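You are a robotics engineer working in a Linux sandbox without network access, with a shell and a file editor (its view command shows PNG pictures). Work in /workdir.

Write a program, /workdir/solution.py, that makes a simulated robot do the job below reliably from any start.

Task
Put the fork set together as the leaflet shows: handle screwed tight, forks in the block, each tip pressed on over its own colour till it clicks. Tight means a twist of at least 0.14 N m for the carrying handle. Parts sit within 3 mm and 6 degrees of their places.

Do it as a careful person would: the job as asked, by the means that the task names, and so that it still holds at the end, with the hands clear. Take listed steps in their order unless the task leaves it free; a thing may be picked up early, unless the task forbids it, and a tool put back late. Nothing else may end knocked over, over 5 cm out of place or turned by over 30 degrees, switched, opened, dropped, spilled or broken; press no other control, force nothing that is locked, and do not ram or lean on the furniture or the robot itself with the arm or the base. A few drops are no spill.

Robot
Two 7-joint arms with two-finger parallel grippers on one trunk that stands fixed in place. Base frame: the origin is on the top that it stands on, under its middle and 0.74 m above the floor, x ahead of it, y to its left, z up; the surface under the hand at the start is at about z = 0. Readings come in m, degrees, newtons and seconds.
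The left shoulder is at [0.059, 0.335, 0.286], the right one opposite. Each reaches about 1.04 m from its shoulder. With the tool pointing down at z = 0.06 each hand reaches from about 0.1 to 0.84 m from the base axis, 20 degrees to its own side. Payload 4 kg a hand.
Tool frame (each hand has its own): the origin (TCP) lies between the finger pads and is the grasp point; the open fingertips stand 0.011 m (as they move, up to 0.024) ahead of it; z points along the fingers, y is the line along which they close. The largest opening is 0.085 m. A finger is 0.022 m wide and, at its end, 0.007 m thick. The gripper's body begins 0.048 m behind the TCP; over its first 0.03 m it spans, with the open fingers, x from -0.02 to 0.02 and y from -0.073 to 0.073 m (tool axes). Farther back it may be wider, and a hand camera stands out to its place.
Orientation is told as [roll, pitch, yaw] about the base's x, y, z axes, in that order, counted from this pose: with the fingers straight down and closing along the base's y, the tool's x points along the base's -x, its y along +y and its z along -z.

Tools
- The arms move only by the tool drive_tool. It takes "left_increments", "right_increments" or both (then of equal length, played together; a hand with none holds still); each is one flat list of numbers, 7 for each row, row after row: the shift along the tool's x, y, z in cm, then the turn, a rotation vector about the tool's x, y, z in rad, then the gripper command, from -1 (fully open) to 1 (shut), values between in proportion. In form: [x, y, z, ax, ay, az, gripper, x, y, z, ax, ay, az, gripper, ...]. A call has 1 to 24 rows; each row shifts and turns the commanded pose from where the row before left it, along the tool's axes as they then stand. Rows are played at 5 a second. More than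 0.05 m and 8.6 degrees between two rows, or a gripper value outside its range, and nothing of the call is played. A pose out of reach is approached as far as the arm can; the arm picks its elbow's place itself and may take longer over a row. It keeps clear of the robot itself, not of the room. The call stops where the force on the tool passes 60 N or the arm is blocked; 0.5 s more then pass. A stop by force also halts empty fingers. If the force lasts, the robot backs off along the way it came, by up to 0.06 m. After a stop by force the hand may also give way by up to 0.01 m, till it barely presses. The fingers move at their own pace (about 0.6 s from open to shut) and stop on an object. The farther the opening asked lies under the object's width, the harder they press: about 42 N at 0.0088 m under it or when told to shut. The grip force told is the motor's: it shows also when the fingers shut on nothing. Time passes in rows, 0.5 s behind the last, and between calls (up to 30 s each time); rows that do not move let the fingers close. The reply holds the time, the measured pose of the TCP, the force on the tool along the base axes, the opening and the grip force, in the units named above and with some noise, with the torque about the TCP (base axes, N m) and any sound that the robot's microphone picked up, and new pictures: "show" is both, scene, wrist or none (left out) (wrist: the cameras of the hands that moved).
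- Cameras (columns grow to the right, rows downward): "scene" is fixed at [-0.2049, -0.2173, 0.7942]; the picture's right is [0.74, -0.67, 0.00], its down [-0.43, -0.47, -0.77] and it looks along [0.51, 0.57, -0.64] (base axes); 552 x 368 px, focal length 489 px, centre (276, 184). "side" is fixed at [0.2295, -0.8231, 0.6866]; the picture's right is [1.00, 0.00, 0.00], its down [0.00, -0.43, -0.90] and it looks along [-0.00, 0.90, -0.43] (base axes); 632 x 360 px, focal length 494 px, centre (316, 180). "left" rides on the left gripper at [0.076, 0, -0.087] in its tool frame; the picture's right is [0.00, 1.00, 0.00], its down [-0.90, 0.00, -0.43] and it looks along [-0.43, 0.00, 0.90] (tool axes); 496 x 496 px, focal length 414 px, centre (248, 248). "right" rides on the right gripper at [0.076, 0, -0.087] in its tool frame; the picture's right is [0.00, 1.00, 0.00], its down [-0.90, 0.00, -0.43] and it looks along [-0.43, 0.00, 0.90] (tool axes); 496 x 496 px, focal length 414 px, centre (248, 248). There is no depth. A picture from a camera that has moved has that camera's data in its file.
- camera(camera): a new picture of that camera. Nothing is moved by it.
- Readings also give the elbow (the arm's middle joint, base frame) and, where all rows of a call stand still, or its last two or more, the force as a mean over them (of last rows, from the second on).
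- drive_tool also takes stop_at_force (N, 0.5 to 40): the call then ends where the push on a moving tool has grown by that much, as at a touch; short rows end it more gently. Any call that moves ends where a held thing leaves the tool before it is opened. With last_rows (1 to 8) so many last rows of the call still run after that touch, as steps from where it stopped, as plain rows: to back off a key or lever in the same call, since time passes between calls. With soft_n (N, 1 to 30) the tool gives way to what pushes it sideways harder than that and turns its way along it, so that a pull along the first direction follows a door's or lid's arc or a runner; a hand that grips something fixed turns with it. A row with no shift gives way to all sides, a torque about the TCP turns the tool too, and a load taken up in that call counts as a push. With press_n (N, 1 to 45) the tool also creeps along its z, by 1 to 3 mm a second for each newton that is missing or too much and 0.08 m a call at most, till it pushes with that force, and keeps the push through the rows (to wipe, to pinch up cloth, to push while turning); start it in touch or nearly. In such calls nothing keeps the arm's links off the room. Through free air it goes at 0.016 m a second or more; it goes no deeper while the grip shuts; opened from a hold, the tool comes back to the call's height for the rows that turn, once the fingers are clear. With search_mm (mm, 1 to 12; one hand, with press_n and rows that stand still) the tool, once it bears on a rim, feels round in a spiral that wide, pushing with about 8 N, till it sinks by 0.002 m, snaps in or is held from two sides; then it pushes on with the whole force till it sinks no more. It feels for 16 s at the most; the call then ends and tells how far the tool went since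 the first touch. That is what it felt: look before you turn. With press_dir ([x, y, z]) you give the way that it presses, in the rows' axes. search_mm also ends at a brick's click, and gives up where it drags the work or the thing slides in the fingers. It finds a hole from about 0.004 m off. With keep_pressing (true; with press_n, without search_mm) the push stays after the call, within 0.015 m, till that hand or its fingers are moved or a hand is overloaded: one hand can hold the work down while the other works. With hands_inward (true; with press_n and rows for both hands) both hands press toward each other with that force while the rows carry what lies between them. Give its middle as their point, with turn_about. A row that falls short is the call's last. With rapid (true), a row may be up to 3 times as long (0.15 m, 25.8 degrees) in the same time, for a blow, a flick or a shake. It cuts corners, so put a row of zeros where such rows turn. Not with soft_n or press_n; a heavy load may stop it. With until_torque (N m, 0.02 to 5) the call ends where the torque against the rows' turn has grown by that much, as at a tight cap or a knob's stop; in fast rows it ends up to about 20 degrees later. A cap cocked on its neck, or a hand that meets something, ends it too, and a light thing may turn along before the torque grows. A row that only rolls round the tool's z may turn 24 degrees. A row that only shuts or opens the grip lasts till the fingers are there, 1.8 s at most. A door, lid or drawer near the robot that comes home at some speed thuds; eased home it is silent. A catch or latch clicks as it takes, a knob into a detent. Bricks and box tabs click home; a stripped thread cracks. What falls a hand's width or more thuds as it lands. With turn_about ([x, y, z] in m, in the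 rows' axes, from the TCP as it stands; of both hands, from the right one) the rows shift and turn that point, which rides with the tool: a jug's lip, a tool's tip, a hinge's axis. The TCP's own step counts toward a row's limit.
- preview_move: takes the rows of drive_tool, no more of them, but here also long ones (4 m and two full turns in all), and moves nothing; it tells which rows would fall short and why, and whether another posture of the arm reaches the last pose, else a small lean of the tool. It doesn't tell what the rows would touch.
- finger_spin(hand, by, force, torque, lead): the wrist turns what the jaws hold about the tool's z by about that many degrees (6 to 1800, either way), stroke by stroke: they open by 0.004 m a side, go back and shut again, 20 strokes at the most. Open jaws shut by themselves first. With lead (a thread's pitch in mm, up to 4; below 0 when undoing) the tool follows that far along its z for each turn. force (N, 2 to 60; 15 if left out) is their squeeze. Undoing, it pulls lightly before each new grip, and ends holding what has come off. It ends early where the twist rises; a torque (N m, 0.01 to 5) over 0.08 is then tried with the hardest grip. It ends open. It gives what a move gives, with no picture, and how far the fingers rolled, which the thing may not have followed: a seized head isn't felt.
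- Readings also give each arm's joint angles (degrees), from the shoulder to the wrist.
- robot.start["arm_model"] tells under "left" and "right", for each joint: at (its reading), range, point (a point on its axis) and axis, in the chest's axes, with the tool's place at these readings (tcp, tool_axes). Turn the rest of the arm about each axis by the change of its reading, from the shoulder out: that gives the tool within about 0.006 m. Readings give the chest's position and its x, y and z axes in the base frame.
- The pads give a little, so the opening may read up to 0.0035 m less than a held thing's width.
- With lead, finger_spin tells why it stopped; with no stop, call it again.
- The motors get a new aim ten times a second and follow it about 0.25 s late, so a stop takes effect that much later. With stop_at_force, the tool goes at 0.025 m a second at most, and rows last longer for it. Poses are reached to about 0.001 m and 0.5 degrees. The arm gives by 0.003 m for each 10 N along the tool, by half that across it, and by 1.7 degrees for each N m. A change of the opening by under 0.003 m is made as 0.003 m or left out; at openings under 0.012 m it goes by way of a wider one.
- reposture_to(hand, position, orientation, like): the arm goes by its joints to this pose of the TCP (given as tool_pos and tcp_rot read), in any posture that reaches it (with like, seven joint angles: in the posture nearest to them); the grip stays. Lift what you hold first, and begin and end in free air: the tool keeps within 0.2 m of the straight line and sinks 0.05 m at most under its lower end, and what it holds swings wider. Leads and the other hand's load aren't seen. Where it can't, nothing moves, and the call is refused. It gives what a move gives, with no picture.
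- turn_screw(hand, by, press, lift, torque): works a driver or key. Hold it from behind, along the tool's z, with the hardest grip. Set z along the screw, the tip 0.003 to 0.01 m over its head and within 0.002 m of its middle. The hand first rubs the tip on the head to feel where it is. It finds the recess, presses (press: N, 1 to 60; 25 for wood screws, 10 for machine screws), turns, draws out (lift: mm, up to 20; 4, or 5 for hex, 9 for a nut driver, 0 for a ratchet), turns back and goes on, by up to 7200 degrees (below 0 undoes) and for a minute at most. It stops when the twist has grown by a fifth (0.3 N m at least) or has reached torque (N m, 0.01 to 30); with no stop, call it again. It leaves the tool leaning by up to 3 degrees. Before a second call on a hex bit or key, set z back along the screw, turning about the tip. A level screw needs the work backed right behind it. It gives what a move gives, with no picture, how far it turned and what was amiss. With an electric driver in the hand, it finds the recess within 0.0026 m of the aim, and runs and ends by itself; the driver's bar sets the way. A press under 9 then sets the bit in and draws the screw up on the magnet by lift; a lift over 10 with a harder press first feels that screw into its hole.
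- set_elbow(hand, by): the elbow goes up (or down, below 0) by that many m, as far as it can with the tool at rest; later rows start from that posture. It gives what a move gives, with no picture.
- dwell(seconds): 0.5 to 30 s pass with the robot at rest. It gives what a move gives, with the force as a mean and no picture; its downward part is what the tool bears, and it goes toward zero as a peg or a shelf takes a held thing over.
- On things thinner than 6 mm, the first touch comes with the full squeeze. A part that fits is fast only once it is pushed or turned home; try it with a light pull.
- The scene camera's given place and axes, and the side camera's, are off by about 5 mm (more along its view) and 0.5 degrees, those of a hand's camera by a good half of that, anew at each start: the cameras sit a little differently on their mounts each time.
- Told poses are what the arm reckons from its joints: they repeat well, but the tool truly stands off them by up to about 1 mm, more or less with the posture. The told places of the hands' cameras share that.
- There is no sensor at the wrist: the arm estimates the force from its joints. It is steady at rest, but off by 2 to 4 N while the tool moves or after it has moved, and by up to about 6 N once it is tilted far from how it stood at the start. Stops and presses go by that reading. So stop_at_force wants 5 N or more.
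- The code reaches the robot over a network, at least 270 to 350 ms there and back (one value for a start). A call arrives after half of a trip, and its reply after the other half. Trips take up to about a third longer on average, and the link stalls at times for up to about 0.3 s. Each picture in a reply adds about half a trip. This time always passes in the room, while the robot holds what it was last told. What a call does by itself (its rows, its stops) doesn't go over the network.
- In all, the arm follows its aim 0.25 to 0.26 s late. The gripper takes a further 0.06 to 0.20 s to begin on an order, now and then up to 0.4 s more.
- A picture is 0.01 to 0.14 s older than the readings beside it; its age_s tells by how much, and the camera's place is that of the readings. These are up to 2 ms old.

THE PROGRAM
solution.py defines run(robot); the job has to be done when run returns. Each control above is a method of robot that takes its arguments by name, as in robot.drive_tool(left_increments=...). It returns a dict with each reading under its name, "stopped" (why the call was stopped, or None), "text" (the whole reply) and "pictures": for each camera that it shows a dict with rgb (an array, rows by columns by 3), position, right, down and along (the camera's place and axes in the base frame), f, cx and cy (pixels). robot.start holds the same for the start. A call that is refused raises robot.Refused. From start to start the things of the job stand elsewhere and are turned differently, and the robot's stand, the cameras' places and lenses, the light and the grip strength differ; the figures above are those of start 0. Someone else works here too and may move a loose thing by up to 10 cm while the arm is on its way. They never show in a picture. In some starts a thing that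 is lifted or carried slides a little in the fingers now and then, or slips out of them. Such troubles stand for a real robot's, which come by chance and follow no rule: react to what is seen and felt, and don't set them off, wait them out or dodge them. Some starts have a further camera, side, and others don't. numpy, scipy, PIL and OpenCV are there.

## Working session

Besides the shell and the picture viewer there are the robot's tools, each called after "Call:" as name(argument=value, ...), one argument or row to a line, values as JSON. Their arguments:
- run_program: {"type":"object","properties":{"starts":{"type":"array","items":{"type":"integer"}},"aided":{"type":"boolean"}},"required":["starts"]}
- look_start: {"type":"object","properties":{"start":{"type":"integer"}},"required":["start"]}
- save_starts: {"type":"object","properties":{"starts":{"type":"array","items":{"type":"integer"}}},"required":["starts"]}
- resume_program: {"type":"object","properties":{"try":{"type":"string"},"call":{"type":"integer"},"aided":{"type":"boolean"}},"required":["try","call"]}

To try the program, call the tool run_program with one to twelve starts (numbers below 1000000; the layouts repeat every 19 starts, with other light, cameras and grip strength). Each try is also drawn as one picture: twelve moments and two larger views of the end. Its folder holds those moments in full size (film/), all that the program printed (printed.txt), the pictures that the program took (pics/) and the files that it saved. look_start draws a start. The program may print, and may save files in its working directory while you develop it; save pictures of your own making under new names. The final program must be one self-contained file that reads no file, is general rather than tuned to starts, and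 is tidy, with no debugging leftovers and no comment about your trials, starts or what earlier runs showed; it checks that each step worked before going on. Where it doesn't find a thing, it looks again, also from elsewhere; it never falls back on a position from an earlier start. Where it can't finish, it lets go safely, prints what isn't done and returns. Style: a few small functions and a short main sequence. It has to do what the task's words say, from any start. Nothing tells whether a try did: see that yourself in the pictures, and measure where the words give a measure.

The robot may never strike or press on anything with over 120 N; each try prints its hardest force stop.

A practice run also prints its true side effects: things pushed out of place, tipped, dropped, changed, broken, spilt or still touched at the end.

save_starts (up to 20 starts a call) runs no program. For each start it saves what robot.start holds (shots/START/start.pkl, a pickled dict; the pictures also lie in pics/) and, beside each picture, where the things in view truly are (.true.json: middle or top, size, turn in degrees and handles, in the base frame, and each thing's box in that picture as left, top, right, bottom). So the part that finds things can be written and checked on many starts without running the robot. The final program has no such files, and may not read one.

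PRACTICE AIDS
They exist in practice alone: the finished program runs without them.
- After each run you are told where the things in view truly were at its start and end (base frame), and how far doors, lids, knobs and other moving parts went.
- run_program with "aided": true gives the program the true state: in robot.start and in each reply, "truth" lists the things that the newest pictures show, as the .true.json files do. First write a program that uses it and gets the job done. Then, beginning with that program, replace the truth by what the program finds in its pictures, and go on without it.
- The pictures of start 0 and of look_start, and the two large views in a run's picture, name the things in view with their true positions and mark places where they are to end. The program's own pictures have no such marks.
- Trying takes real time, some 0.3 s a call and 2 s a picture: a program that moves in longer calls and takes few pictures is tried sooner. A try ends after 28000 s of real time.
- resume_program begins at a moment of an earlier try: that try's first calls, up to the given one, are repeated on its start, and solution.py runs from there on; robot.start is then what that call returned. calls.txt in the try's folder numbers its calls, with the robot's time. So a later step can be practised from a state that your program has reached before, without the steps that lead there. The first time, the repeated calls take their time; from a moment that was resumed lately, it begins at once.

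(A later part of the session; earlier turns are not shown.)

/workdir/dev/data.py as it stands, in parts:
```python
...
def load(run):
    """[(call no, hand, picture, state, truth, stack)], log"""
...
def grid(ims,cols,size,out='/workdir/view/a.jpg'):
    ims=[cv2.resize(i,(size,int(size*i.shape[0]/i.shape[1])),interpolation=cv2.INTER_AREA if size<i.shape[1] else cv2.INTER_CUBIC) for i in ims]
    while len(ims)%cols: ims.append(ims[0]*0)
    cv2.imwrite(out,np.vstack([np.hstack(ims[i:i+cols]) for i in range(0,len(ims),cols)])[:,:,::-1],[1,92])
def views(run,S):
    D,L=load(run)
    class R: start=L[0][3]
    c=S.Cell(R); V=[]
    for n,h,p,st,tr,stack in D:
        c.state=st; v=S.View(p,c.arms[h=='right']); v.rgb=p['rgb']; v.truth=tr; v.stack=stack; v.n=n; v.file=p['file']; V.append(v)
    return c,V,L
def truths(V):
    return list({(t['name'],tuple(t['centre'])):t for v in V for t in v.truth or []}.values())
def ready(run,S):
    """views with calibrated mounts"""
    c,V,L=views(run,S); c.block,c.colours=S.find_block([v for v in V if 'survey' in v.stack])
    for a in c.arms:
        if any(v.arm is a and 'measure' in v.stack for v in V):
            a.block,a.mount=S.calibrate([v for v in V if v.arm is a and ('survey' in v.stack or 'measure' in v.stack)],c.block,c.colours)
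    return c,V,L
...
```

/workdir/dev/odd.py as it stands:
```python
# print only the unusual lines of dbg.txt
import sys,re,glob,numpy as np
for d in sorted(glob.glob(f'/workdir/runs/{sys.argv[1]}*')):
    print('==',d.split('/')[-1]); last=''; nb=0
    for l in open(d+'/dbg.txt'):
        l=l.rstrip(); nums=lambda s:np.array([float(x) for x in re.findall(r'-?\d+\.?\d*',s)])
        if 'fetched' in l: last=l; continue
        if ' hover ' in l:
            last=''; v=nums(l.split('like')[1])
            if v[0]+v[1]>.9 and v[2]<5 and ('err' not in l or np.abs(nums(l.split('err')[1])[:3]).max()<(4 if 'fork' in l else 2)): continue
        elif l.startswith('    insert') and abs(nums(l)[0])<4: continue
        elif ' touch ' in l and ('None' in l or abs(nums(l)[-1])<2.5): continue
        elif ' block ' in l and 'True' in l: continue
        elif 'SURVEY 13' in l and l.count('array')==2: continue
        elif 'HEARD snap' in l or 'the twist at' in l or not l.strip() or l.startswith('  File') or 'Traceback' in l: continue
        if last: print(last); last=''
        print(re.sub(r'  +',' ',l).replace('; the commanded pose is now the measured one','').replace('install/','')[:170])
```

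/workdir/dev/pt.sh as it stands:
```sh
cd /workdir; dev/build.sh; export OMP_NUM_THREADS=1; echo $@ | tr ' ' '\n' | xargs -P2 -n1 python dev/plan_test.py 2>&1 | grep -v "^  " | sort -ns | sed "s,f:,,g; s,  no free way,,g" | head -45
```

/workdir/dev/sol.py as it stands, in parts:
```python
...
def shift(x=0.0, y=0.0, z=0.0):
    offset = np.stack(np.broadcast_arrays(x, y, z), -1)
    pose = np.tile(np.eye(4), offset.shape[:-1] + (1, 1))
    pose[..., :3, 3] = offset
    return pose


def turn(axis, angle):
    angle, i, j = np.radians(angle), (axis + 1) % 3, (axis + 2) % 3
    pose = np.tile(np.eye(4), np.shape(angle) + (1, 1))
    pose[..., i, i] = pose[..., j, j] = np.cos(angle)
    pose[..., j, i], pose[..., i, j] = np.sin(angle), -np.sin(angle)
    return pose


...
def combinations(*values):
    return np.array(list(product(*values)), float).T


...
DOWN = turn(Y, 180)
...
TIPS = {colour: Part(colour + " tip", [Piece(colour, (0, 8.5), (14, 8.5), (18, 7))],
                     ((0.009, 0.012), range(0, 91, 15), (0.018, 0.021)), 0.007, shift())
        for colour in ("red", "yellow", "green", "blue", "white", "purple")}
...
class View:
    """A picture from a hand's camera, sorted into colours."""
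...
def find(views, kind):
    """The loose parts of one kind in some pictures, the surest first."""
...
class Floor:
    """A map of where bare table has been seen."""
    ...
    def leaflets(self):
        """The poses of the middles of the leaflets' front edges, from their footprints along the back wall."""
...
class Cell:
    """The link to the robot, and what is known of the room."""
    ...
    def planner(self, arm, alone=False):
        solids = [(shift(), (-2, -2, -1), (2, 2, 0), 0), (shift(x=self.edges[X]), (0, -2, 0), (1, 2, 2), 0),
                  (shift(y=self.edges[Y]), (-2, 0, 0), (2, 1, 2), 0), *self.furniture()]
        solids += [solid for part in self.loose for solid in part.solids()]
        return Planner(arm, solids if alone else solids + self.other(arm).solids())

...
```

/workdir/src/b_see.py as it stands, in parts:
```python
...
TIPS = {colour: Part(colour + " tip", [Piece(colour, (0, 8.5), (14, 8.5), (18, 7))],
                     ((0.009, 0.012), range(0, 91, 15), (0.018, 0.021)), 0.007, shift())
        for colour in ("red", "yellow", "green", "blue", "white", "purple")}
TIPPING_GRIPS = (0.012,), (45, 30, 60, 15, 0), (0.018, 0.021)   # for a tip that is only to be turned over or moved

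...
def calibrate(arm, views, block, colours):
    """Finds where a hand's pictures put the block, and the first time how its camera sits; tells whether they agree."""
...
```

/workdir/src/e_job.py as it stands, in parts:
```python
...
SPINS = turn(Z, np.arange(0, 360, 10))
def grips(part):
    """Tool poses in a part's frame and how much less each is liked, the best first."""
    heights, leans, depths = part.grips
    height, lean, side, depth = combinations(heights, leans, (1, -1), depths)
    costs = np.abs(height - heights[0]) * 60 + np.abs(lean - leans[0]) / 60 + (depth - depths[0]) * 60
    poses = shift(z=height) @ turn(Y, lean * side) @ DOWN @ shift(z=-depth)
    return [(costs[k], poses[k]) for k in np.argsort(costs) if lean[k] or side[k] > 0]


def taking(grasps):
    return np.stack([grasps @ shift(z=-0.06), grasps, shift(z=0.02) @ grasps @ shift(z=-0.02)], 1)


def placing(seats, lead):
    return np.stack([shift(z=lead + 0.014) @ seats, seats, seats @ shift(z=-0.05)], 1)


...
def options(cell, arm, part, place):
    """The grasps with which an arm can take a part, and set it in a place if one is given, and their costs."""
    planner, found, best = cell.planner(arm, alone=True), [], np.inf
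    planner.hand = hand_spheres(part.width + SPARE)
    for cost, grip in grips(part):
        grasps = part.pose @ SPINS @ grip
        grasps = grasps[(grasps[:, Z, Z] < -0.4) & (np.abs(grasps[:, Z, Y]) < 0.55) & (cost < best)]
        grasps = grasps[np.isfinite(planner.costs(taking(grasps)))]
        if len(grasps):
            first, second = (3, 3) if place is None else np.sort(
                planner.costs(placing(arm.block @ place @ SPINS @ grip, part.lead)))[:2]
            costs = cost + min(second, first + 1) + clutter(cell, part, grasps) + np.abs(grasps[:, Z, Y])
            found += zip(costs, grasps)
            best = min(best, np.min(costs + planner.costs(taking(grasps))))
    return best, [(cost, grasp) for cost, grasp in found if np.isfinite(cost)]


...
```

```bash
cd /workdir; python - <<'E'
p='src/b_see.py'; s=open(p).read()
s=s.replace("((0.009, 0.012), range(0, 91, 15), (0.018, 0.021))","((0.009, 0.012), (0, 7, 15, 22, 30, 45, 60, 75, 90), (0.018, 0.021))")
s=s.replace("TIPPING_GRIPS = (0.012,), (45, 30, 60, 15, 0), (0.018, 0.021)","TIPPING_GRIPS = (0.012,), (45, 30, 60, 15, 7, 0), (0.018, 0.021)")
open(p,'w').write(s)
p='src/e_job.py'; s=open(p).read()
old=s[s.index("    height, lean, side, depth = comb"):s.index("    return [(costs[k], poses[k])")]
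s=s.replace(old,'''    skews = [0] if part.is_long else range(-24, 25, 12)
    height, lean, side, depth, skew = combinations(heights, leans, (1, -1), depths, skews)
    costs = (np.abs(height - heights[0]) + depth - depths[0]) * 60 + np.abs(lean - leans[0]) / 60 + np.abs(skew) / 12
    poses = shift(z=height) @ turn(X, skew) @ turn(Y, lean * side) @ DOWN @ shift(z=-depth)
''')
old=s[s.index("    for cost, grip in grips(part):"):s.index("            costs = cost + min(second")]
s=s.replace(old,'''    for cost, grip in grips(part):
        cost, grasps = cost + 3 * (place is None), part.pose @ SPINS @ grip
        grasps = grasps[(grasps[:, Z, Z] < -0.4) & (np.abs(grasps[:, Z, Y]) < 0.55) & (cost < best)]
        grasps = grasps[np.isfinite(planner.costs(taking(grasps)))]
        if len(grasps):
            first, second = (0, 0) if place is None else np.sort(
                planner.costs(placing(arm.block @ place @ SPINS @ grip, part.lead)))[:2]
''')
open(p,'w').write(s)
p='dev/data.py'; s=open(p).read()
old=s[s.index("    for a in c.arms:\n        if any"):s.index("    return c,V,L\ndef draw")]
s=s.replace(old,"    for a in c.arms: S.calibrate(a,[v for v in V if 'survey' in v.stack or 'measure' in v.stack],c.block,c.colours)\n")
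open(p,'w').write(s)
E
time bash dev/pt.sh $(seq 0 18)
```

```text
0 h:R-80/0@120 L-70/-10@-80 L-70/-10@-70 L-70/-10@-60 L-70/-10@60 L-70/-0@50 L-70/10@50 r:L-7 y:R-30 g:R22 b:L-22 w:R15 p:R-7 | t=515 rep=22 lim=10 cpu=28
/workdir/dev/sol.py:834: UserWarning: Gimbal lock detected. Setting third angle to zero since it is not possible to uniquely determine all angles.
/workdir/dev/sol.py:834: UserWarning: Gimbal lock detected. Setting third angle to zero since it is not possible to uniquely determine all angles.
/workdir/dev/sol.py:834: UserWarning: Gimbal lock detected. Setting third angle to zero since it is not possible to uniquely determine all angles.
/workdir/dev/sol.py:834: UserWarning: Gimbal lock detected. Setting third angle to zero since it is not possible to uniquely determine all angles.
/workdir/dev/sol.py:834: UserWarning: Gimbal lock detected. Setting third angle to zero since it is not possible to uniquely determine all angles.
/workdir/dev/sol.py:834: UserWarning: Gimbal lock detected. Setting third angle to zero since it is not possible to uniquely determine all angles.
1 h:R80/-0@120 L60/-0@-80 L60/0@-80 L60/0@-60 L60/0@60 L-70/-0@50 L60/-20@50 r:R-45 y:R22 g:R22 b:R15 w:R7 p:L-0 | t=519 rep=22 lim=12 cpu=28
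2 h:R-80/-0@20 L60/-0@-80 L60/0@-80 L60/0@-60 L60/0@60 L-70/0@50 L60/-20@60 r:L-7 y:L-7 g:L-0 b:R30 w:L-7 p:R-7 | t=462 rep=20 lim=13 cpu=29
3 h:L70/-0@20 R-80/-0@-20 L-70/10@-110 L-70/20@10 L70/0@10 L70/0@-0 L80/-10@-10 r:L-15 y:R0 g:R-15 b:R-0 w:L7 p:L-15 | t=477 rep=19 lim=14 cpu=36
4 h:R-80/10@-10 L70/0@-110 L70/0@-110 R-90/20@0 L70/0@20 L70/0@20 L70/-10@10 r:L-0 y:L0 g:L-0 b:R-7 w:R0 p:R0 | t=468 rep=17 lim=10 cpu=34
5 h:L70/0@-120 R-80/10@-20 R-80/10@-10 R-80/20@-10 L-70/30@10 L80/0@0 L80/-20@-0 r:L-7 y:L-15 g:L-0 b:L-15 w:L15 p:L-15 | t=434 rep=12 lim=12 cpu=39
6 h:L70/0@20 R-70/0@-20 R-70/0@-10 R-70/0@-10 R-70/10@100 R-70/20@100 R-70/20@90 r:R-7 y:R0 g:R-15 b:L0 w:L-0 p:L-22 | t=482 rep=20 lim=10 cpu=37
7 h:R90/0@120 L-70/-10@-60 L60/0@-70 L60/-0@-60 L60/-0@70 L-70/0@60 L-70/0@60 r:L-0 y:L-22 g:L-7 b:R15 w:R-22 p:R15 | t=497 rep=19 lim=10 cpu=27
8 h:R90/0@120 L70/-0@-70 L70/0@-70 L70/0@-60 L70/0@70 L-70/-0@60 L-70/-0@60 r:L-30 y:L-45 g:L-30 b:L-7 w:R15 p:R7 | t=493 rep=20 lim=10 cpu=28
9 h:R-90/0@-30 L70/0@-120 L70/-0@-110 L70/-0@-120 L70/-10@10 L80/0@0 L-80/30@-10 r:L15 y:L-0 g:L-0 b:L15 w:L-7 p:R0 | t=466 rep=21 lim=7 cpu=33
10 h:L90/0@20 L70/10@-120 L60/-0@-110 L60/0@-120 L70/-0@10 L70/0@-0 L60/-0@-0 r:L-15 y:L-7 g:L0 b:L-7 w:L-15 p:L7 | t=448 rep=14 lim=15 cpu=36
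11 h:R90/-10@130 L-70/-20@-90 L-70/-10@-70 L-70/-10@-60 L-70/-10@50 L-70/0@40 L-80/-0@30 r:R22 y:L-15 g:L-15 b:R7 w:R-0 p:R0 | t=511 rep=23 lim=8 cpu=28
12 h:L70/-0@-120 L-70/10@-110 L60/-0@-110 L60/-0@-120 L70/-0@10 L60/-10@-0 L-70/30@-10 r:L15 y:L0 g:L-15 b:L0 w:L-22 p:L-15 | t=451 rep=22 lim=7 cpu=35
13 h:L-80/0@10 L70/10@-120 L60/0@-110 L60/-0@-120 L70/-0@10 L70/-0@0 L60/0@0 r:L-7 y:L0 g:L0 b:L-7 w:L-15 p:L-15 | t=441 rep=13 lim=14 cpu=35
14 h:R80/0@130 L-70/-10@-90 L-70/-10@-70 L-70/-10@-60 L-70/-10@50 L-70/0@40 L-70/0@40 r:R22 y:R22 g:R-15 b:L-15 w:R15 p:R0 | t=577 rep=32 lim=11 cpu=29
15 h:R-80/0@30 L-70/-10@-60 L70/0@-70 L70/0@-60 L-70/0@60 L-70/0@60 L-70/0@60 r:L-15 y:L-30 g:L-30 b:R22 w:R15 p:L-22 | t=512 rep=22 lim=13 cpu=29
16 h:L-80/0@-120 L-70/20@-120 L-70/20@-120 L-70/30@-130 L-60/20@10 L-60/20@-0 FAIL(over) r:L0 y:R-7 g:L-7 b:R-7 w:R-15 p:L-15 | t=502 rep=18 lim=7 cpu=41
17 h:L-90/0@10 R70/-10@-30 L60/0@-110 L60/-0@-120 L60/-0@10 L60/-10@0 L60/-30@-0 r:L0 y:L-0 g:L0 b:L0 w:R-0 p:R-7 | t=440 rep=13 lim=15 cpu=36
18 h:R-80/-0@120 L-70/-10@-90 L-60/-10@-90 L-60/-10@-70 L-70/-0@50 L-70/-0@40 L70/-10@40 r:L-15 y:R-22 g:R15 b:R0 w:R-15 p:R30 | t=550 rep=31 lim=13 cpu=29
real	5m26.678s
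user	10m20.238s
sys	0m2.356s
```

```bash
cd /workdir; sed -i '1a import warnings; warnings.filterwarnings("ignore","Gimbal")' dev/fake.py; python dev/why.py 16
```

```text
   reach_for right [-45.  -1.  -0.  91.  -0.  90.   0.] static 0 reach 38 [53. 75.  0. 26. 36. 75. 33.] []
   over left [-102.   58.   -1.   85.   75.   90. -145.] static 32 reach 32 [-65.  40.   0.  50.   0.  90. 115.] [(('<lambda>', 'limb8'), 181), (('<lambda>', 'limb3'), 7), (('paths', 'limb8'), 5), (('<lambda>', 'hand'), 5)]
16 h:L-80/0@-120 f:L-70/20@-120 f:L-70/20@-120 f:L-70/30@-130 f:L-60/20@10 f:L-60/20@-0 f:FAIL(over  no free way) r:L0 y:R-7 g:L-7 b:R-7 w:R-15 p:L-15 | t=502 rep=18 lim=7 cpu=45
```

Call:
run_program(
  starts=[2,16,9,7,18,12,14,0,6,3],
  aided=true,
)

```text
start 2: the program ran to its end; ended at 1207 s after 444 calls; force stops 0; side effects: none; picture: runs/018_start2/film.png
truly, at the start (base frame, m): dipping fork middle [0.269, 0.721, 0.03], turned -85.0 degrees; dipping fork middle [0.273, 0.68, 0.03], turned -85.0 degrees; dipping fork middle [0.277, 0.64, 0.03], turned -85.0 degrees; dipping fork middle [0.281, 0.599, 0.03], turned -85.0 degrees; dipping fork middle [0.284, 0.558, 0.03], turned -85.0 degrees; dipping fork middle [0.288, 0.517, 0.03], turned -85.0 degrees; carrying handle middle [0.476, 0.169, 0.016], turned 12.0 degrees; red fork tip middle [0.311, 0.054, 0.009], turned -1.0 degrees; yellow fork tip middle [0.433, 0.448, 0.009], turned 109.0 degrees; green fork tip middle [0.482, 0.294, 0.009], turned 82.0 degrees; blue fork tip middle [0.141, 0.415, 0.009], turned 4.0 degrees; white fork tip middle [0.431, 0.388, 0.009], turned -158.0 degrees; purple fork tip middle [0.223, 0.102, 0.009], turned 79.0 degrees; small shallot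 middle [0.371, -0.058, 0.02], turned -115.0 degrees; bouillon cube middle [0.431, -0.058, 0.02], turned -108.0 degrees; small peeled clove middle [0.311, -0.058, 0.02], turned -93.0 degrees
truly, at the end (base frame, m): dipping fork middle [0.356, 0.154, 0.133], turned -59.0 degrees; dipping fork middle [0.356, 0.192, 0.133], turned -42.0 degrees; dipping fork middle [0.356, 0.23, 0.133], turned -22.0 degrees; dipping fork middle [0.357, 0.416, 0.133], turned -158.0 degrees; dipping fork middle [0.357, 0.378, 0.133], turned -177.0 degrees; dipping fork middle [0.356, 0.34, 0.133], turned -170.0 degrees; carrying handle middle [0.356, 0.285, 0.205], turned 102.0 degrees; red fork tip middle [0.357, 0.416, 0.244], turned 60.0 degrees; yellow fork tip middle [0.357, 0.378, 0.244], turned 120.0 degrees; green fork tip middle [0.356, 0.34, 0.244], turned 98.0 degrees; blue fork tip middle [0.356, 0.23, 0.244], turned -27.0 degrees; white fork tip middle [0.356, 0.192, 0.244], turned 112.0 degrees; purple fork tip middle [0.356, 0.154, 0.244], turned -30.0 degrees; yellow infuser basket middle [0.328, -0.595, 0.028], turned -90.0 degrees; green infuser basket middle [0.236, -0.595, 0.028], turned -90.0 degrees; notched rest middle [0.298, 0.62, 0.016], turned -85.0 degrees

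start 16: the simulator could not run this start; take another

start 9: the program ran to its end; ended at 1024 s after 344 calls; force stops 0; side effects: none; picture: runs/018_start9/film.png
truly, at the start (base frame, m): dipping fork middle [0.394, 0.392, 0.03], turned -94.0 degrees; dipping fork middle [0.391, 0.351, 0.03], turned -94.0 degrees; dipping fork middle [0.388, 0.31, 0.03], turned -94.0 degrees; dipping fork middle [0.385, 0.269, 0.03], turned -94.0 degrees; dipping fork middle [0.383, 0.228, 0.03], turned -94.0 degrees; dipping fork middle [0.38, 0.187, 0.03], turned -94.0 degrees; carrying handle middle [0.269, 0.084, 0.016], turned -125.0 degrees; red fork tip middle [0.51, -0.265, 0.009], turned 61.0 degrees; yellow fork tip middle [0.193, -0.202, 0.009], turned -55.0 degrees; green fork tip middle [0.235, -0.24, 0.009], turned -83.0 degrees; blue fork tip middle [0.425, -0.322, 0.009], turned 55.0 degrees; white fork tip middle [0.388, -0.26, 0.009], turned -96.0 degrees; purple fork tip middle [0.184, 0.2, 0.009], turned 173.0 degrees; fork block middle [0.4, -0.065, 0.081], turned -90.0 degrees; leaflet middle [0.63, 0.214, 0.133], turned -89.0 degrees; notched rest middle [0.406, 0.288, 0.016], turned -94.0 degrees
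truly, at the end (base frame, m): dipping fork middle [0.407, -0.196, 0.133], turned -117.0 degrees; dipping fork middle [0.406, -0.158, 0.133], turned -79.0 degrees; dipping fork middle [0.406, -0.12, 0.133], turned -71.0 degrees; dipping fork middle [0.406, 0.066, 0.133], turned -102.0 degrees; dipping fork middle [0.406, 0.028, 0.133], turned 168.0 degrees; dipping fork middle [0.406, -0.01, 0.133], turned -111.0 degrees; carrying handle middle [0.406, -0.065, 0.205], turned 71.0 degrees; red fork tip middle [0.406, 0.066, 0.244], turned 61.0 degrees; yellow fork tip middle [0.406, 0.028, 0.244], turned -24.0 degrees; green fork tip middle [0.406, -0.01, 0.244], turned -65.0 degrees; blue fork tip middle [0.406, -0.12, 0.244], turned 76.0 degrees; white fork tip middle [0.406, -0.158, 0.244], turned -136.0 degrees; purple fork tip middle [0.407, -0.196, 0.244], turned 152.0 degrees; lemongrass chunk middle [0.301, -0.528, 0.019], turned -80.0 degrees; lime chunk middle [0.361, -0.528, 0.021], turned -82.0 degrees; mushroom cap middle [0.301, -0.468, 0.02], turned -78.0 degrees

start 7: the program ran to its end; ended at 1023 s after 340 calls; force stops 0; side effects: none; picture: runs/018_start7/film.png
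truly, at the start (base frame, m): dipping fork middle [0.297, 0.782, 0.03], turned -104.0 degrees; dipping fork middle [0.287, 0.742, 0.03], turned -104.0 degrees; dipping fork middle [0.278, 0.702, 0.03], turned -104.0 degrees; dipping fork middle [0.268, 0.663, 0.03], turned -104.0 degrees; dipping fork middle [0.258, 0.623, 0.03], turned -104.0 degrees; dipping fork middle [0.248, 0.583, 0.03], turned -104.0 degrees; carrying handle middle [0.286, 0.312, 0.016], turned 66.0 degrees; red fork tip middle [0.47, 0.1, 0.009], turned 155.0 degrees; yellow fork tip middle [0.259, 0.49, 0.009], turned -74.0 degrees; green fork tip middle [0.395, 0.081, 0.009], turned 14.0 degrees; blue fork tip middle [0.201, 0.206, 0.009], turned -63.0 degrees; white fork tip middle [0.143, 0.349, 0.009], turned 143.0 degrees; purple fork tip middle [0.211, 0.418, 0.009], turned -84.0 degrees; small peeled clove middle [0.361, -0.008, 0.02], turned -93.0 degrees; small shallot middle [0.421, -0.008, 0.02], turned -115.0 degrees; spring onion chunk middle [0.301, -0.008, 0.02], turned -69.0 degrees
truly, at the end (base frame, m): dipping fork middle [0.406, 0.204, 0.133], turned -23.0 degrees; dipping fork middle [0.407, 0.242, 0.133], turned -23.0 degrees; dipping fork middle [0.407, 0.28, 0.133], turned -8.0 degrees; dipping fork middle [0.407, 0.466, 0.133], turned -143.0 degrees; dipping fork middle [0.406, 0.428, 0.133], turned -154.0 degrees; dipping fork middle [0.406, 0.389, 0.133], turned -160.0 degrees; carrying handle middle [0.406, 0.335, 0.205], turned -52.0 degrees; red fork tip middle [0.407, 0.466, 0.244], turned -145.0 degrees; yellow fork tip middle [0.406, 0.428, 0.244], turned -14.0 degrees; green fork tip middle [0.406, 0.389, 0.244], turned 96.0 degrees; blue fork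 tip middle [0.406, 0.28, 0.244], turned -162.0 degrees; white fork tip middle [0.407, 0.242, 0.244], turned 91.0 degrees; purple fork tip middle [0.406, 0.204, 0.244], turned -114.0 degrees; green infuser basket middle [0.286, -0.545, 0.028], turned -90.0 degrees; yellow infuser basket middle [0.378, -0.545, 0.028], turned -90.0 degrees; notched rest middle [0.291, 0.677, 0.016], turned -104.0 degrees

start 18: the program did not end by itself; ended at 473 s after 210 calls; force stops 0; side effects: none; picture: runs/018_start18/film.png
truly, at the start (base frame, m): dipping fork middle [0.278, 0.665, 0.03], turned -82.0 degrees; dipping fork middle [0.284, 0.625, 0.03], turned -82.0 degrees; dipping fork middle [0.29, 0.584, 0.03], turned -82.0 degrees; dipping fork middle [0.296, 0.544, 0.03], turned -82.0 degrees; dipping fork middle [0.302, 0.503, 0.03], turned -82.0 degrees; dipping fork middle [0.307, 0.463, 0.03], turned -82.0 degrees; carrying handle middle [0.158, 0.188, 0.016], turned -71.0 degrees; red fork tip middle [0.188, 0.011, 0.009], turned 92.0 degrees; yellow fork tip middle [0.035, 0.228, 0.009], turned 66.0 degrees; green fork tip middle [0.177, 0.346, 0.009], turned 144.0 degrees; blue fork tip middle [0.08, 0.157, 0.009], turned 12.0 degrees; white fork tip middle [0.126, 0.082, 0.009], turned -7.0 degrees; purple fork tip middle [0.168, 0.52, 0.009], turned -72.0 degrees; leaflet middle [0.534, 0.469, 0.133], turned -90.0 degrees; notched rest middle [0.312, 0.567, 0.016], turned -82.0 degrees; bouillon cube middle [0.381, -0.108, 0.02], turned -108.0 degrees
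truly, at the end (base frame, m): dipping fork middle [0.278, 0.665, 0.03], turned -82.0 degrees; dipping fork middle [0.284, 0.625, 0.03], turned -82.0 degrees; dipping fork middle [0.29, 0.584, 0.03], turned -82.0 degrees; dipping fork middle [0.296, 0.544, 0.03], turned -82.0 degrees; dipping fork middle [0.302, 0.503, 0.03], turned -82.0 degrees; dipping fork middle [0.307, 0.463, 0.03], turned -82.0 degrees; carrying handle middle [0.158, 0.188, 0.016], turned -71.0 degrees; red fork tip middle [0.188, 0.011, 0.009], turned 92.0 degrees; yellow fork tip middle [0.035, 0.228, 0.009], turned 66.0 degrees; green fork tip middle [0.177, 0.346, 0.009], turned 144.0 degrees; blue fork tip middle [0.08, 0.157, 0.009], turned 12.0 degrees; white fork tip middle [0.126, 0.082, 0.009], turned -7.0 degrees; purple fork tip middle [0.168, 0.52, 0.009], turned -72.0 degrees; lime chunk middle [0.261, -0.228, 0.021], turned -82.0 degrees; lemongrass chunk middle [0.201, -0.228, 0.019], turned -80.0 degrees; red cherry pepper middle [0.321, -0.228, 0.021], turned -67.0 degrees

start 12: the program ran to its end; ended at 928 s after 305 calls; force stops 0; side effects: none; picture: runs/018_start12/film.png
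truly, at the start (base frame, m): dipping fork middle [0.261, 0.372, 0.03], turned -71.0 degrees; dipping fork middle [0.274, 0.334, 0.03], turned -71.0 degrees; dipping fork middle [0.287, 0.295, 0.03], turned -71.0 degrees; dipping fork middle [0.301, 0.256, 0.03], turned -71.0 degrees; dipping fork middle [0.314, 0.217, 0.03], turned -71.0 degrees; dipping fork middle [0.327, 0.179, 0.03], turned -71.0 degrees; carrying handle middle [0.269, -0.077, 0.016], turned -121.0 degrees; red fork tip middle [0.549, -0.244, 0.009], turned -17.0 degrees; yellow fork tip middle [0.529, -0.117, 0.009], turned -167.0 degrees; green fork tip middle [0.254, 0.057, 0.009], turned -167.0 degrees; blue fork tip middle [0.158, -0.159, 0.009], turned -149.0 degrees; white fork tip middle [0.199, 0.027, 0.009], turned 15.0 degrees; purple fork tip middle [0.219, -0.191, 0.009], turned -53.0 degrees; fork block middle [0.4, -0.065, 0.081], turned -90.0 degrees; notched rest middle [0.312, 0.282, 0.016], turned -71.0 degrees
truly, at the end (base frame, m): dipping fork middle [0.406, -0.196, 0.133], turned -128.0 degrees; dipping fork middle [0.406, -0.158, 0.133], turned -107.0 degrees; dipping fork middle [0.406, -0.12, 0.133], turned -73.0 degrees; dipping fork middle [0.406, 0.066, 0.133], turned 153.0 degrees; dipping fork middle [0.406, 0.028, 0.133], turned 153.0 degrees; dipping fork middle [0.406, -0.01, 0.133], turned 160.0 degrees; carrying handle middle [0.406, -0.065, 0.205], turned 65.0 degrees; red fork tip middle [0.406, 0.066, 0.244], turned 31.0 degrees; yellow fork tip middle [0.406, 0.028, 0.244], turned 154.0 degrees; green fork tip middle [0.406, -0.01, 0.244], turned -57.0 degrees; blue fork tip middle [0.406, -0.12, 0.244], turned -112.0 degrees; white fork tip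 middle [0.406, -0.158, 0.244], turned 138.0 degrees; purple fork tip middle [0.406, -0.196, 0.244], turned -123.0 degrees; lemongrass chunk middle [0.301, -0.528, 0.019], turned -80.0 degrees; lime chunk middle [0.361, -0.528, 0.021], turned -82.0 degrees; mushroom cap middle [0.301, -0.468, 0.02], turned -78.0 degrees

start 14: the program ran to its end; ended at 1018 s after 383 calls; force stops 0; side effects: none; picture: runs/018_start14/film.png
truly, at the start (base frame, m): dipping fork middle [0.36, 0.668, 0.03], turned -91.0 degrees; dipping fork middle [0.359, 0.627, 0.03], turned -91.0 degrees; dipping fork middle [0.359, 0.586, 0.03], turned -91.0 degrees; dipping fork middle [0.358, 0.545, 0.03], turned -91.0 degrees; dipping fork middle [0.358, 0.504, 0.03], turned -91.0 degrees; dipping fork middle [0.357, 0.463, 0.03], turned -91.0 degrees; carrying handle middle [0.216, 0.133, 0.016], turned 92.0 degrees; red fork tip middle [0.254, 0.32, 0.009], turned 176.0 degrees; yellow fork tip middle [0.207, 0.28, 0.009], turned -120.0 degrees; green fork tip middle [0.271, 0.25, 0.009], turned -36.0 degrees; blue fork tip middle [0.228, 0.025, 0.009], turned 32.0 degrees; white fork tip middle [0.165, 0.419, 0.009], turned 159.0 degrees; purple fork tip middle [0.268, 0.062, 0.009], turned -75.0 degrees; small shallot middle [0.371, -0.108, 0.02], turned -115.0 degrees; bouillon cube middle [0.431, -0.108, 0.02], turned -108.0 degrees; fork block middle [0.35, 0.235, 0.081], turned -90.0 degrees
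truly, at the end (base frame, m): dipping fork middle [0.36, 0.669, 0.03], turned -90.0 degrees; dipping fork middle [0.359, 0.628, 0.03], turned -90.0 degrees; dipping fork middle [0.359, 0.586, 0.03], turned -91.0 degrees; dipping fork middle [0.358, 0.546, 0.03], turned -90.0 degrees; dipping fork middle [0.358, 0.505, 0.03], turned -90.0 degrees; dipping fork middle [0.555, 0.022, 0.007], turned 30.0 degrees; carrying handle middle [0.356, 0.235, 0.205], turned -64.0 degrees; red fork tip middle [0.254, 0.32, 0.009], turned 176.0 degrees; yellow fork tip middle [0.207, 0.28, 0.009], turned -120.0 degrees; green fork tip middle [0.271, 0.25, 0.009], turned -36.0 degrees; blue fork tip middle [0.228, 0.025, 0.009], turned 32.0 degrees; white fork tip middle [0.165, 0.419, 0.009], turned 159.0 degrees; purple fork tip middle [0.268, 0.062, 0.009], turned -75.0 degrees; fork block middle [0.35, 0.235, 0.081], turned -90.0 degrees; yellow infuser basket middle [0.328, -0.645, 0.028], turned -90.0 degrees; green infuser basket middle [0.236, -0.645, 0.028], turned -90.0 degrees

start 0: the program ran to its end; ended at 1064 s after 352 calls; force stops 0; side effects: none; picture: runs/018_start0/film.png
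truly, at the start (base frame, m): dipping fork middle [0.343, 0.723, 0.03], turned -90.0 degrees; dipping fork middle [0.343, 0.682, 0.03], turned -90.0 degrees; dipping fork middle [0.343, 0.641, 0.03], turned -90.0 degrees; dipping fork middle [0.343, 0.6, 0.03], turned -90.0 degrees; dipping fork middle [0.343, 0.559, 0.03], turned -90.0 degrees; dipping fork middle [0.343, 0.518, 0.03], turned -90.0 degrees; carrying handle middle [0.35, 0.051, 0.016], turned 113.0 degrees; red fork tip middle [0.454, 0.293, 0.009], turned 132.0 degrees; yellow fork tip middle [0.137, 0.236, 0.009], turned 27.0 degrees; green fork tip middle [0.233, 0.328, 0.009], turned 78.0 degrees; blue fork tip middle [0.268, 0.453, 0.009], turned -146.0 degrees; white fork tip middle [0.245, 0.371, 0.009], turned -101.0 degrees; purple fork tip middle [0.269, 0.072, 0.009], turned -126.0 degrees; bouillon cube middle [0.431, -0.058, 0.02], turned -108.0 degrees; fork block middle [0.35, 0.285, 0.081], turned -90.0 degrees; small shallot middle [0.371, -0.058, 0.02], turned -115.0 degrees
truly, at the end (base frame, m): dipping fork middle [0.356, 0.154, 0.133], turned -58.0 degrees; dipping fork middle [0.356, 0.192, 0.133], turned -46.0 degrees; dipping fork middle [0.357, 0.23, 0.133], turned -34.0 degrees; dipping fork middle [0.357, 0.416, 0.133], turned -134.0 degrees; dipping fork middle [0.357, 0.378, 0.133], turned -157.0 degrees; dipping fork middle [0.356, 0.34, 0.133], turned -159.0 degrees; carrying handle middle [0.356, 0.285, 0.205], turned -59.0 degrees; red fork tip middle [0.357, 0.416, 0.244], turned 150.0 degrees; yellow fork tip middle [0.357, 0.378, 0.244], turned -43.0 degrees; green fork tip middle [0.356, 0.34, 0.244], turned 48.0 degrees; blue fork tip middle [0.357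, 0.23, 0.244], turned -116.0 degrees; white fork tip middle [0.356, 0.192, 0.244], turned -110.0 degrees; purple fork tip middle [0.356, 0.154, 0.244], turned -76.0 degrees; yellow infuser basket middle [0.328, -0.595, 0.028], turned -90.0 degrees; green infuser basket middle [0.236, -0.595, 0.028], turned -90.0 degrees; red infuser basket middle [0.42, -0.595, 0.028], turned -90.0 degrees

start 6: the program ran to its end; ended at 969 s after 315 calls; force stops 0; side effects: none; picture: runs/018_start6/film.png
truly, at the start (base frame, m): dipping fork middle [0.315, 0.373, 0.03], turned -106.0 degrees; dipping fork middle [0.304, 0.333, 0.03], turned -106.0 degrees; dipping fork middle [0.292, 0.294, 0.03], turned -106.0 degrees; dipping fork middle [0.281, 0.254, 0.03], turned -106.0 degrees; dipping fork middle [0.27, 0.215, 0.03], turned -106.0 degrees; dipping fork middle [0.259, 0.176, 0.03], turned -106.0 degrees; carrying handle middle [0.171, -0.017, 0.016], turned 21.0 degrees; red fork tip middle [0.509, -0.303, 0.009], turned 70.0 degrees; yellow fork tip middle [0.515, -0.084, 0.009], turned 10.0 degrees; green fork tip middle [0.279, -0.053, 0.009], turned -102.0 degrees; blue fork tip middle [0.27, -0.15, 0.009], turned 155.0 degrees; white fork tip middle [0.288, -0.226, 0.009], turned 148.0 degrees; purple fork tip middle [0.321, -0.034, 0.009], turned -122.0 degrees; fork block middle [0.4, -0.065, 0.081], turned -90.0 degrees; notched rest middle [0.306, 0.269, 0.016], turned -106.0 degrees; leaflet middle [0.635, 0.22, 0.133], turned -90.0 degrees
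truly, at the end (base frame, m): dipping fork middle [0.406, -0.196, 0.133], turned -94.0 degrees; dipping fork middle [0.406, -0.157, 0.133], turned -84.0 degrees; dipping fork middle [0.406, -0.12, 0.133], turned -73.0 degrees; dipping fork middle [0.406, 0.066, 0.133], turned -126.0 degrees; dipping fork middle [0.406, 0.028, 0.133], turned -107.0 degrees; dipping fork middle [0.406, -0.01, 0.133], turned -110.0 degrees; carrying handle middle [0.406, -0.065, 0.205], turned -179.0 degrees; red fork tip middle [0.406, 0.066, 0.244], turned 130.0 degrees; yellow fork tip middle [0.406, 0.028, 0.244], turned -30.0 degrees; green fork tip middle [0.406, -0.01, 0.244], turned 10.0 degrees; blue fork tip middle [0.406, -0.12, 0.244], turned 167.0 degrees; purple fork tip middle [0.406, -0.196, 0.244], turned 76.0 degrees; lemongrass chunk middle [0.301, -0.528, 0.019], turned -80.0 degrees; lime chunk middle [0.361, -0.528, 0.021], turned -82.0 degrees; mushroom cap middle [0.301, -0.468, 0.02], turned -78.0 degrees; carrot chunk middle [0.361, -0.468, 0.02], turned -91.0 degrees

start 3: the program ran to its end; ended at 1000 s after 324 calls; force stops 0; side effects: none; picture: runs/018_start3/film.png
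truly, at the start (base frame, m): dipping fork middle [0.347, 0.35, 0.03], turned -81.0 degrees; dipping fork middle [0.353, 0.309, 0.03], turned -81.0 degrees; dipping fork middle [0.36, 0.269, 0.03], turned -81.0 degrees; dipping fork middle [0.366, 0.228, 0.03], turned -81.0 degrees; dipping fork middle [0.373, 0.188, 0.03], turned -81.0 degrees; dipping fork middle [0.379, 0.147, 0.03], turned -81.0 degrees; carrying handle middle [0.185, -0.009, 0.016], turned -119.0 degrees; red fork tip middle [0.305, 0.05, 0.009], turned 9.0 degrees; yellow fork tip middle [0.272, 0.218, 0.009], turned -51.0 degrees; green fork tip middle [0.273, -0.03, 0.009], turned -79.0 degrees; blue fork tip middle [0.565, -0.163, 0.009], turned -138.0 degrees; white fork tip middle [0.298, -0.285, 0.009], turned 108.0 degrees; purple fork tip middle [0.137, -0.164, 0.009], turned -139.0 degrees; fork block middle [0.4, -0.065, 0.081], turned -90.0 degrees; notched rest middle [0.382, 0.252, 0.016], turned -81.0 degrees; leaflet middle [0.604, 0.17, 0.133], turned -90.0 degrees
truly, at the end (base frame, m): dipping fork middle [0.406, -0.196, 0.133], turned -107.0 degrees; dipping fork middle [0.406, -0.158, 0.133], turned -97.0 degrees; dipping fork middle [0.407, -0.12, 0.133], turned -85.0 degrees; dipping fork middle [0.406, 0.066, 0.133], turned -136.0 degrees; dipping fork middle [0.406, 0.028, 0.133], turned -116.0 degrees; dipping fork middle [0.406, -0.01, 0.133], turned -110.0 degrees; carrying handle middle [0.406, -0.065, 0.205], turned 67.0 degrees; red fork tip middle [0.406, 0.066, 0.244], turned -23.0 degrees; yellow fork tip middle [0.406, 0.028, 0.244], turned -114.0 degrees; green fork tip middle [0.406, -0.01, 0.244], turned 179.0 degrees; blue fork tip middle [0.407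, -0.12, 0.244], turned -118.0 degrees; white fork tip middle [0.406, -0.158, 0.244], turned 137.0 degrees; purple fork tip middle [0.406, -0.196, 0.244], turned -7.0 degrees; lemongrass chunk middle [0.301, -0.528, 0.019], turned -80.0 degrees; lime chunk middle [0.361, -0.528, 0.021], turned -82.0 degrees; mushroom cap middle [0.301, -0.468, 0.02], turned -78.0 degrees
```

```bash
cd /workdir; ls runs/018_start16 runs/018_start18; cat runs/018_start18/printed.txt | tail -5; sed -i "s/^for d in sorted(glob.glob(f'\/workdir\/runs\/{sys.argv\[1\]}\*')):/import os\nfor d in sorted(d for d in glob.glob(f'\/workdir\/runs\/{sys.argv[1]}*') if os.path.exists(d+'\/dbg.txt')):/" dev/odd.py; python dev/odd.py 018
```

```text
runs/018_start16:
dbg.txt
pics
printed.txt
solution.py

runs/018_start18:
calls.txt
dbg.txt
film
film.png
pics
printed.txt
solution.py
== 018_start0
[247 t=788] fetched yellow tip right lean -30 roll 0 gap 0.0167
 [250] DEVIATES bring/insert/feel/follow elbow 2 tcp 8.3 [ 61. 50. -4. 45. 24. 64. 132.] [ 61. 50. -4. 44. 24. 64. 133.]
 [252] DEVIATES bring/insert/release/follow elbow 2 tcp 7.8 [ 60. 46. -4. 44. 24. 69. 133.] [ 60. 46. -4. 45. 24. 68. 133.]
[337 t=1026] fetched purple tip right lean -7 roll 0 gap 0.0167
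The fork set is put together.
cpu 159 calls 353 pics 29
== 018_start12
[146 t=498] hover fork [0.286 0.294 0.03 ] tilt 90 err [-1.2 -1.3 0. ] tilt 90 like 0.31 ag 0.59 moved 1.4
[291 t=887] fetched purple tip left lean 7 roll 0 gap 0.0163
The fork set is put together.
cpu 169 calls 306 pics 27
== 018_start14
[59 t=108] SURVEY 12 [array([ 0.29, -0.67]), array([0.3 , 0.28])]
[95 t=308] fetched fork left lean 80 roll -10 gap 0.0132
Mishap: the fork has to be laid down and gripped anew.
 lay_down 3.8
[178 t=534] EXAMINE fork [0.538 0.158 0.03 ] -> fork [0.518 0.106 0.007] tilt 90 err [-0. 0.1 -0.2] tilt 90
[183 t=551] hover fork [0.511 0.111 0.007] tilt 90 err [-6.9 4.9 -0.2] tilt 90 like 0.91 ag 0.24 moved 2.3
[188 t=561] fetched fork right lean 90 roll 0 gap 0.0132
[188 t=561] NOWAY right run/bring/insert/travel
Mishap: the right arm has no free way.
 lay_down -5.7
[268 t=748] EXAMINE fork [0.555 0.069 0.03 ] -> fork [0.561 0.013 0.007] tilt 90 err [ 0.7 0.5 -0.2] tilt 90
[277 t=775] fetched fork right lean -90 roll 0 gap 0.0132
[277 t=775] NOWAY right run/bring/insert/travel
Mishap: the right arm has no free way.
 lay_down -5.1
[362 t=968] EXAMINE fork [0.516 0.084 0.03 ] -> fork [0.555 0.022 0.007] tilt 90 err [ 0.2 0.2 -0.2] tilt 90
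[367 t=983] hover fork [0.551 0.02 0.007] tilt 90 err [-4. -1.9 -0.2] tilt 90 like 0.87 ag 0.51 moved 0.9
[372 t=993] fetched fork right lean -90 roll 0 gap 0.0132
[372 t=993] NOWAY right run/bring/insert/travel
Mishap: the right arm has no free way.
 lay_down -5.3
Not done: the fork at the green dot, the fork at the yellow dot, the fork at the red dot, the fork at the blue dot, the fork at the white dot, the fork at the purple dot,
cpu 144 calls 384 pics 73
== 018_start16
== 018_start18
[65 t=130] SURVEY 12 [array([ 0.31, -0.69])]
[73 t=152] hover handle [0.158 0.188 0.016] tilt 90 err [-0.5 0.4 0. ] tilt 90 like 0.14 ag 0.20 moved 1.3
Mishap: the handle has moved.
[166 t=355] EXAMINE handle [0.154 0.192 0.016] -> handle [0.157 0.189 0.018] tilt 90 err [-0.5 0.7 2.4] tilt 90
[174 t=381] hover handle [0.159 0.189 0.018] tilt 90 err [0.6 1.1 2.4] tilt 90 like 0.14 ag 0.12 moved 1.7
Mishap: the handle has moved.
== 018_start2
 [82 t=156.0] bring/pick_up/go/follow STOP stopped in row 4 (right hand): the held thing left the tool HEARD None
Mishap: the handle has left the hand.
[173 t=340] EXAMINE handle [0.477 0.126 0.016] -> handle [0.482 0.128 0.016] tilt 90 err [-0.3 -0.3 0. ] tilt 90
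[187 t=373] fetched handle right lean 80 roll 0 gap 0.0097
 insert 4.8
 [193 t=395.9] bring/insert STOP stopped in row 3 (right hand): it sank and bears again, or is held from two sides HEARD None
[228 t=640] hover fork [0.28 0.558 0.03 ] tilt 90 err [-3.8 -0.1 0. ] tilt 90 like 0.30 ag 0.58 moved 4.0
[234 t=652] fetched fork left lean 60 roll 0 gap 0.0132
 insert -4.1
[303 t=855] hover fork [0.268 0.721 0.03 ] tilt 90 err [-1.5 -0.3 0. ] tilt 90 like 0.35 ag 0.51 moved 1.9
[427 t=1165] fetched purple tip right lean -7 roll 0 gap 0.0167
The fork set is put together.
cpu 166 calls 445 pics 50
== 018_start3
[308 t=961] fetched purple tip left lean -15 roll 0 gap 0.0163
The fork set is put together.
cpu 161 calls 325 pics 27
== 018_start6
[300 t=927] fetched purple tip left lean -22 roll 0 gap 0.0167
The fork set is put together.
cpu 164 calls 316 pics 27
== 018_start7
[324 t=983] fetched purple tip right lean 15 roll 0 gap 0.0167
The fork set is put together.
cpu 157 calls 341 pics 29
== 018_start9
[65 t=126] hover handle [0.271 0.082 0.016] tilt 90 err [ 2.4 -2.2 0. ] tilt 90 like 1.00 ag 0.33 moved 1.8
[237 t=772] hover yellow tip [ 0.192 -0.204 0.009] tilt 0 err [-0.6 -2.2 0. ] tilt 0 like 1.00 ag 0.56 moved 2.2
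[278 t=870] hover blue tip [ 0.425 -0.325 0.009] tilt 0 err [-0.2 -3. 0. ] tilt 0 like 1.00 ag 0.86 moved 2.7
[328 t=987] fetched purple tip right lean 0 roll 0 gap 0.0163
The fork set is put together.
cpu 163 calls 345 pics 27
```

```bash
cd /workdir; free -m; cat /sys/fs/cgroup/memory.max /sys/fs/cgroup/memory.peak /sys/fs/cgroup/memory.events 2>/dev/null; dmesg 2>/dev/null | tail -5; tail -3 runs/018_start18/calls.txt | cut -c1-200; cat runs/018_start16/printed.txt; ls runs/018_start16/pics | wc -l; python - <<'E'
import sys; sys.path[:0]=['/workdir/dev']
import glob,cv2,data,numpy as np
f=sorted(glob.glob('/workdir/runs/018_start18/pics/*.png')); f=[x for x in f if '/000_' not in x]; print(len(f))
data.grid([cv2.imread(x)[:,:,::-1] for x in f[:18]],6,260)
E
```

```text
               total        used        free      shared  buff/cache   available
Mem:            3984         340        3642          13         224        3644
Swap:              0           0           0
208 465.4 s drive_tool
209 469.8 s drive_tool
210 472.9 s camera
38
45
```

View /workdir/view/a.jpg

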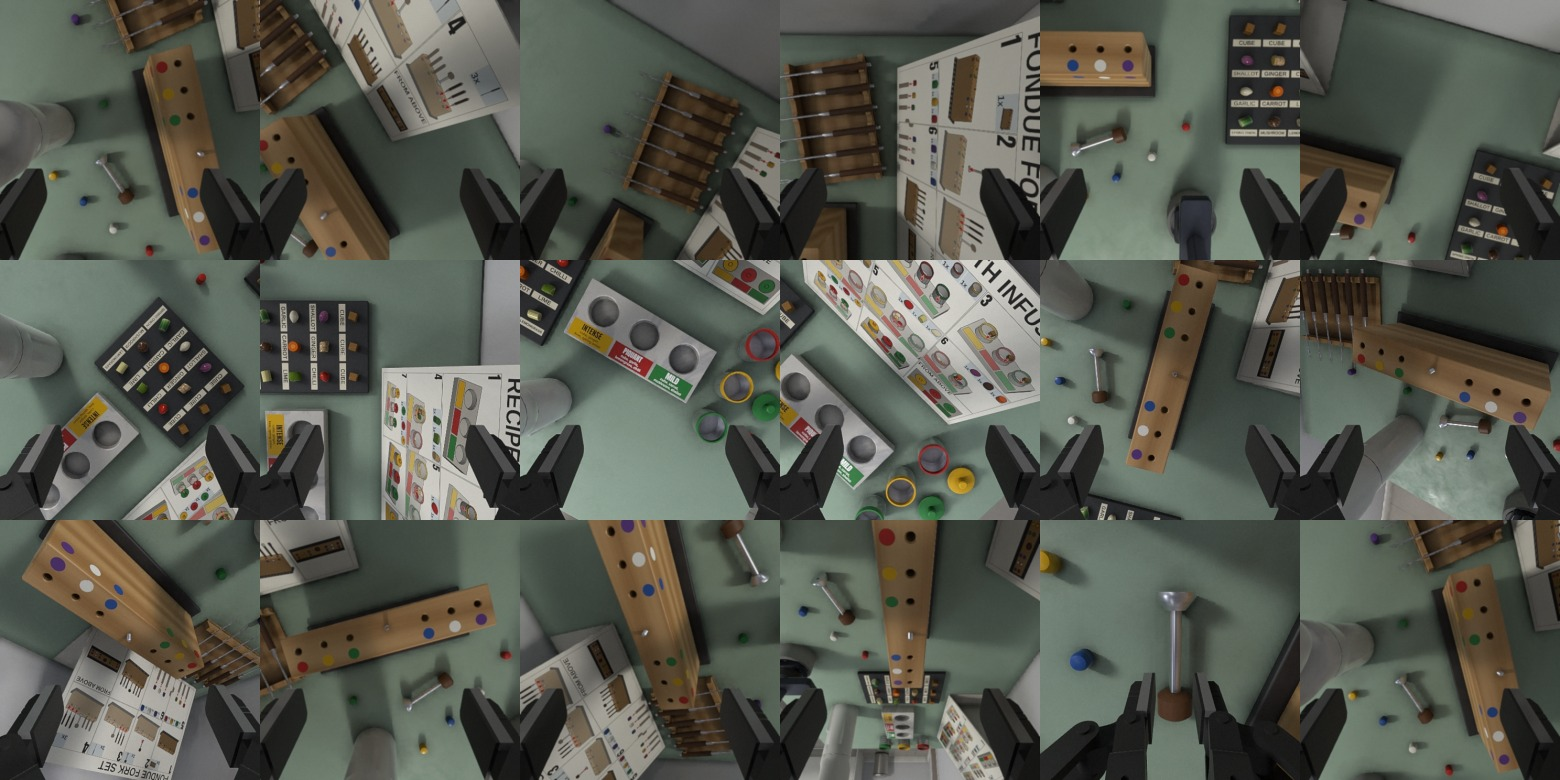

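```bash
cd /workdir; cat runs/018_start18/pics/$(ls runs/018_start18/pics | grep json | sed -n 12p) | head -c 600; echo; cat > /tmp/c.py <<'E'
import sys,resource; sys.path[:0]=['/workdir/dev']
import sol as S, data, numpy as np, glob, cv2, pickle
rss=lambda:resource.getrusage(0).ru_maxrss//1024
print('base',rss())
class R: start=pickle.load(open('shots/18/start.pkl','rb'))
c=S.Cell(R); f=[x for x in sorted(glob.glob('/workdir/runs/018_start18/pics/*.png')) if '/000_' not in x][:16]; ims=[]; V=[]
for x in f:
    a=c.arms['right' in x]; p=dict(R.start['pictures'][a.name]); p['rgb']=cv2.imread(x)[:,:,::-1].copy(); v=S.View(p,a); V.append(v)
    sm=cv2.GaussianBlur(p['rgb'].astype(np.float32),(0,0),1.)+2; tint=np.log(sm[...,::2]/sm[...,1:2]); fg=~v.masks['open']
    rough=np.median(tint[fg&(sm[...,1]>=np.median(sm[...,1][fg]))],0)
    print(a.name,'rough',rough,'n',len(a.casts),a.casts[-1] if a.casts else None,'table',v.masks['table'].mean().round(2), 'finger light',np.percentile(sm[...,1][fg],[50,75]))
    im=np.clip((p['rgb']/255.)**.6*300,0,255).astype(np.uint8); im[v.masks['table']]=(0,255,255); ims.append(im)
print('views',rss())
for k in (S.HANDLE,S.FORK,*S.TIPS.values()): S.find(V,k)
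print('find',rss()); S.Floor(V).leaflets(); print('leaf',rss())
data.grid(ims[:6]+ims[10:16],6,260)
E
python /tmp/c.py
```

```text
{"position": [0.4599, -0.2184, 0.459], "right": [1.0, 0.0038, -0.0057], "down": [0.0043, -0.9962, 0.0873], "along": [-0.0053, -0.0873, -0.9962], "f": 413.8, "cx": 248.0, "cy": 248.0, "age_s": 0.033}
base 92
left rough [-0.033 -0.095] n 1 [ 0.013 -0.044] table 0.56 finger light [30.928 55.293]
left rough [-0.002 -0.064] n 2 [ 0.007 -0.038] table 0.31 finger light [30.638 58.165]
left rough [-0.005 -0.064] n 3 [ 0.011 -0.042] table 0.5 finger light [27.504 58.662]
left rough [ 0.012 -0.062] n 3 [ 0.011 -0.042] table 0.18 finger light [30.    45.055]
left rough [-0.047 -0.085] n 4 [ 0.009 -0.038] table 0.61 finger light [34.326 69.866]
left rough [ 0.002 -0.065] n 5 [ 0.004 -0.035] table 0.59 finger light [30.727 59.311]
right rough [-0.    -0.014] n 1 [ 0.001 -0.008] table 0.54 finger light [48.659 94.994]
right rough [-0.001 -0.025] n 2 [ 0.001 -0.009] table 0.37 finger light [42.274 68.425]
right rough [-0.039 -0.04 ] n 3 [ 0.    -0.004] table 0.58 finger light [41.597 70.101]
right rough [-0.004 -0.009] n 4 [ 0.001 -0.004] table 0.33 finger light [38.096 76.911]
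right rough [-0.012 -0.035] n 5 [ 0.009 -0.013] table 0.57 finger light [40.537 74.291]
right rough [-0.01  -0.014] n 6 [ 0.011 -0.008] table 0.49 finger light [34.443 60.884]
right rough [-0.005 -0.01 ] n 7 [ 0.008 -0.015] table 0.26 finger light [37.709 81.508]
left rough [-0.043 -0.078] n 6 [ 0.012 -0.04 ] table 0.59 finger light [34.093 68.378]
left rough [-0.    -0.053] n 7 [ 0.01  -0.044] table 0.37 finger light [32.921 70.831]
left rough [-0.009 -0.061] n 8 [ 0.009 -0.037] table 0.49 finger light [34.241 54.187]
views 287
find 393
leaf 608
```

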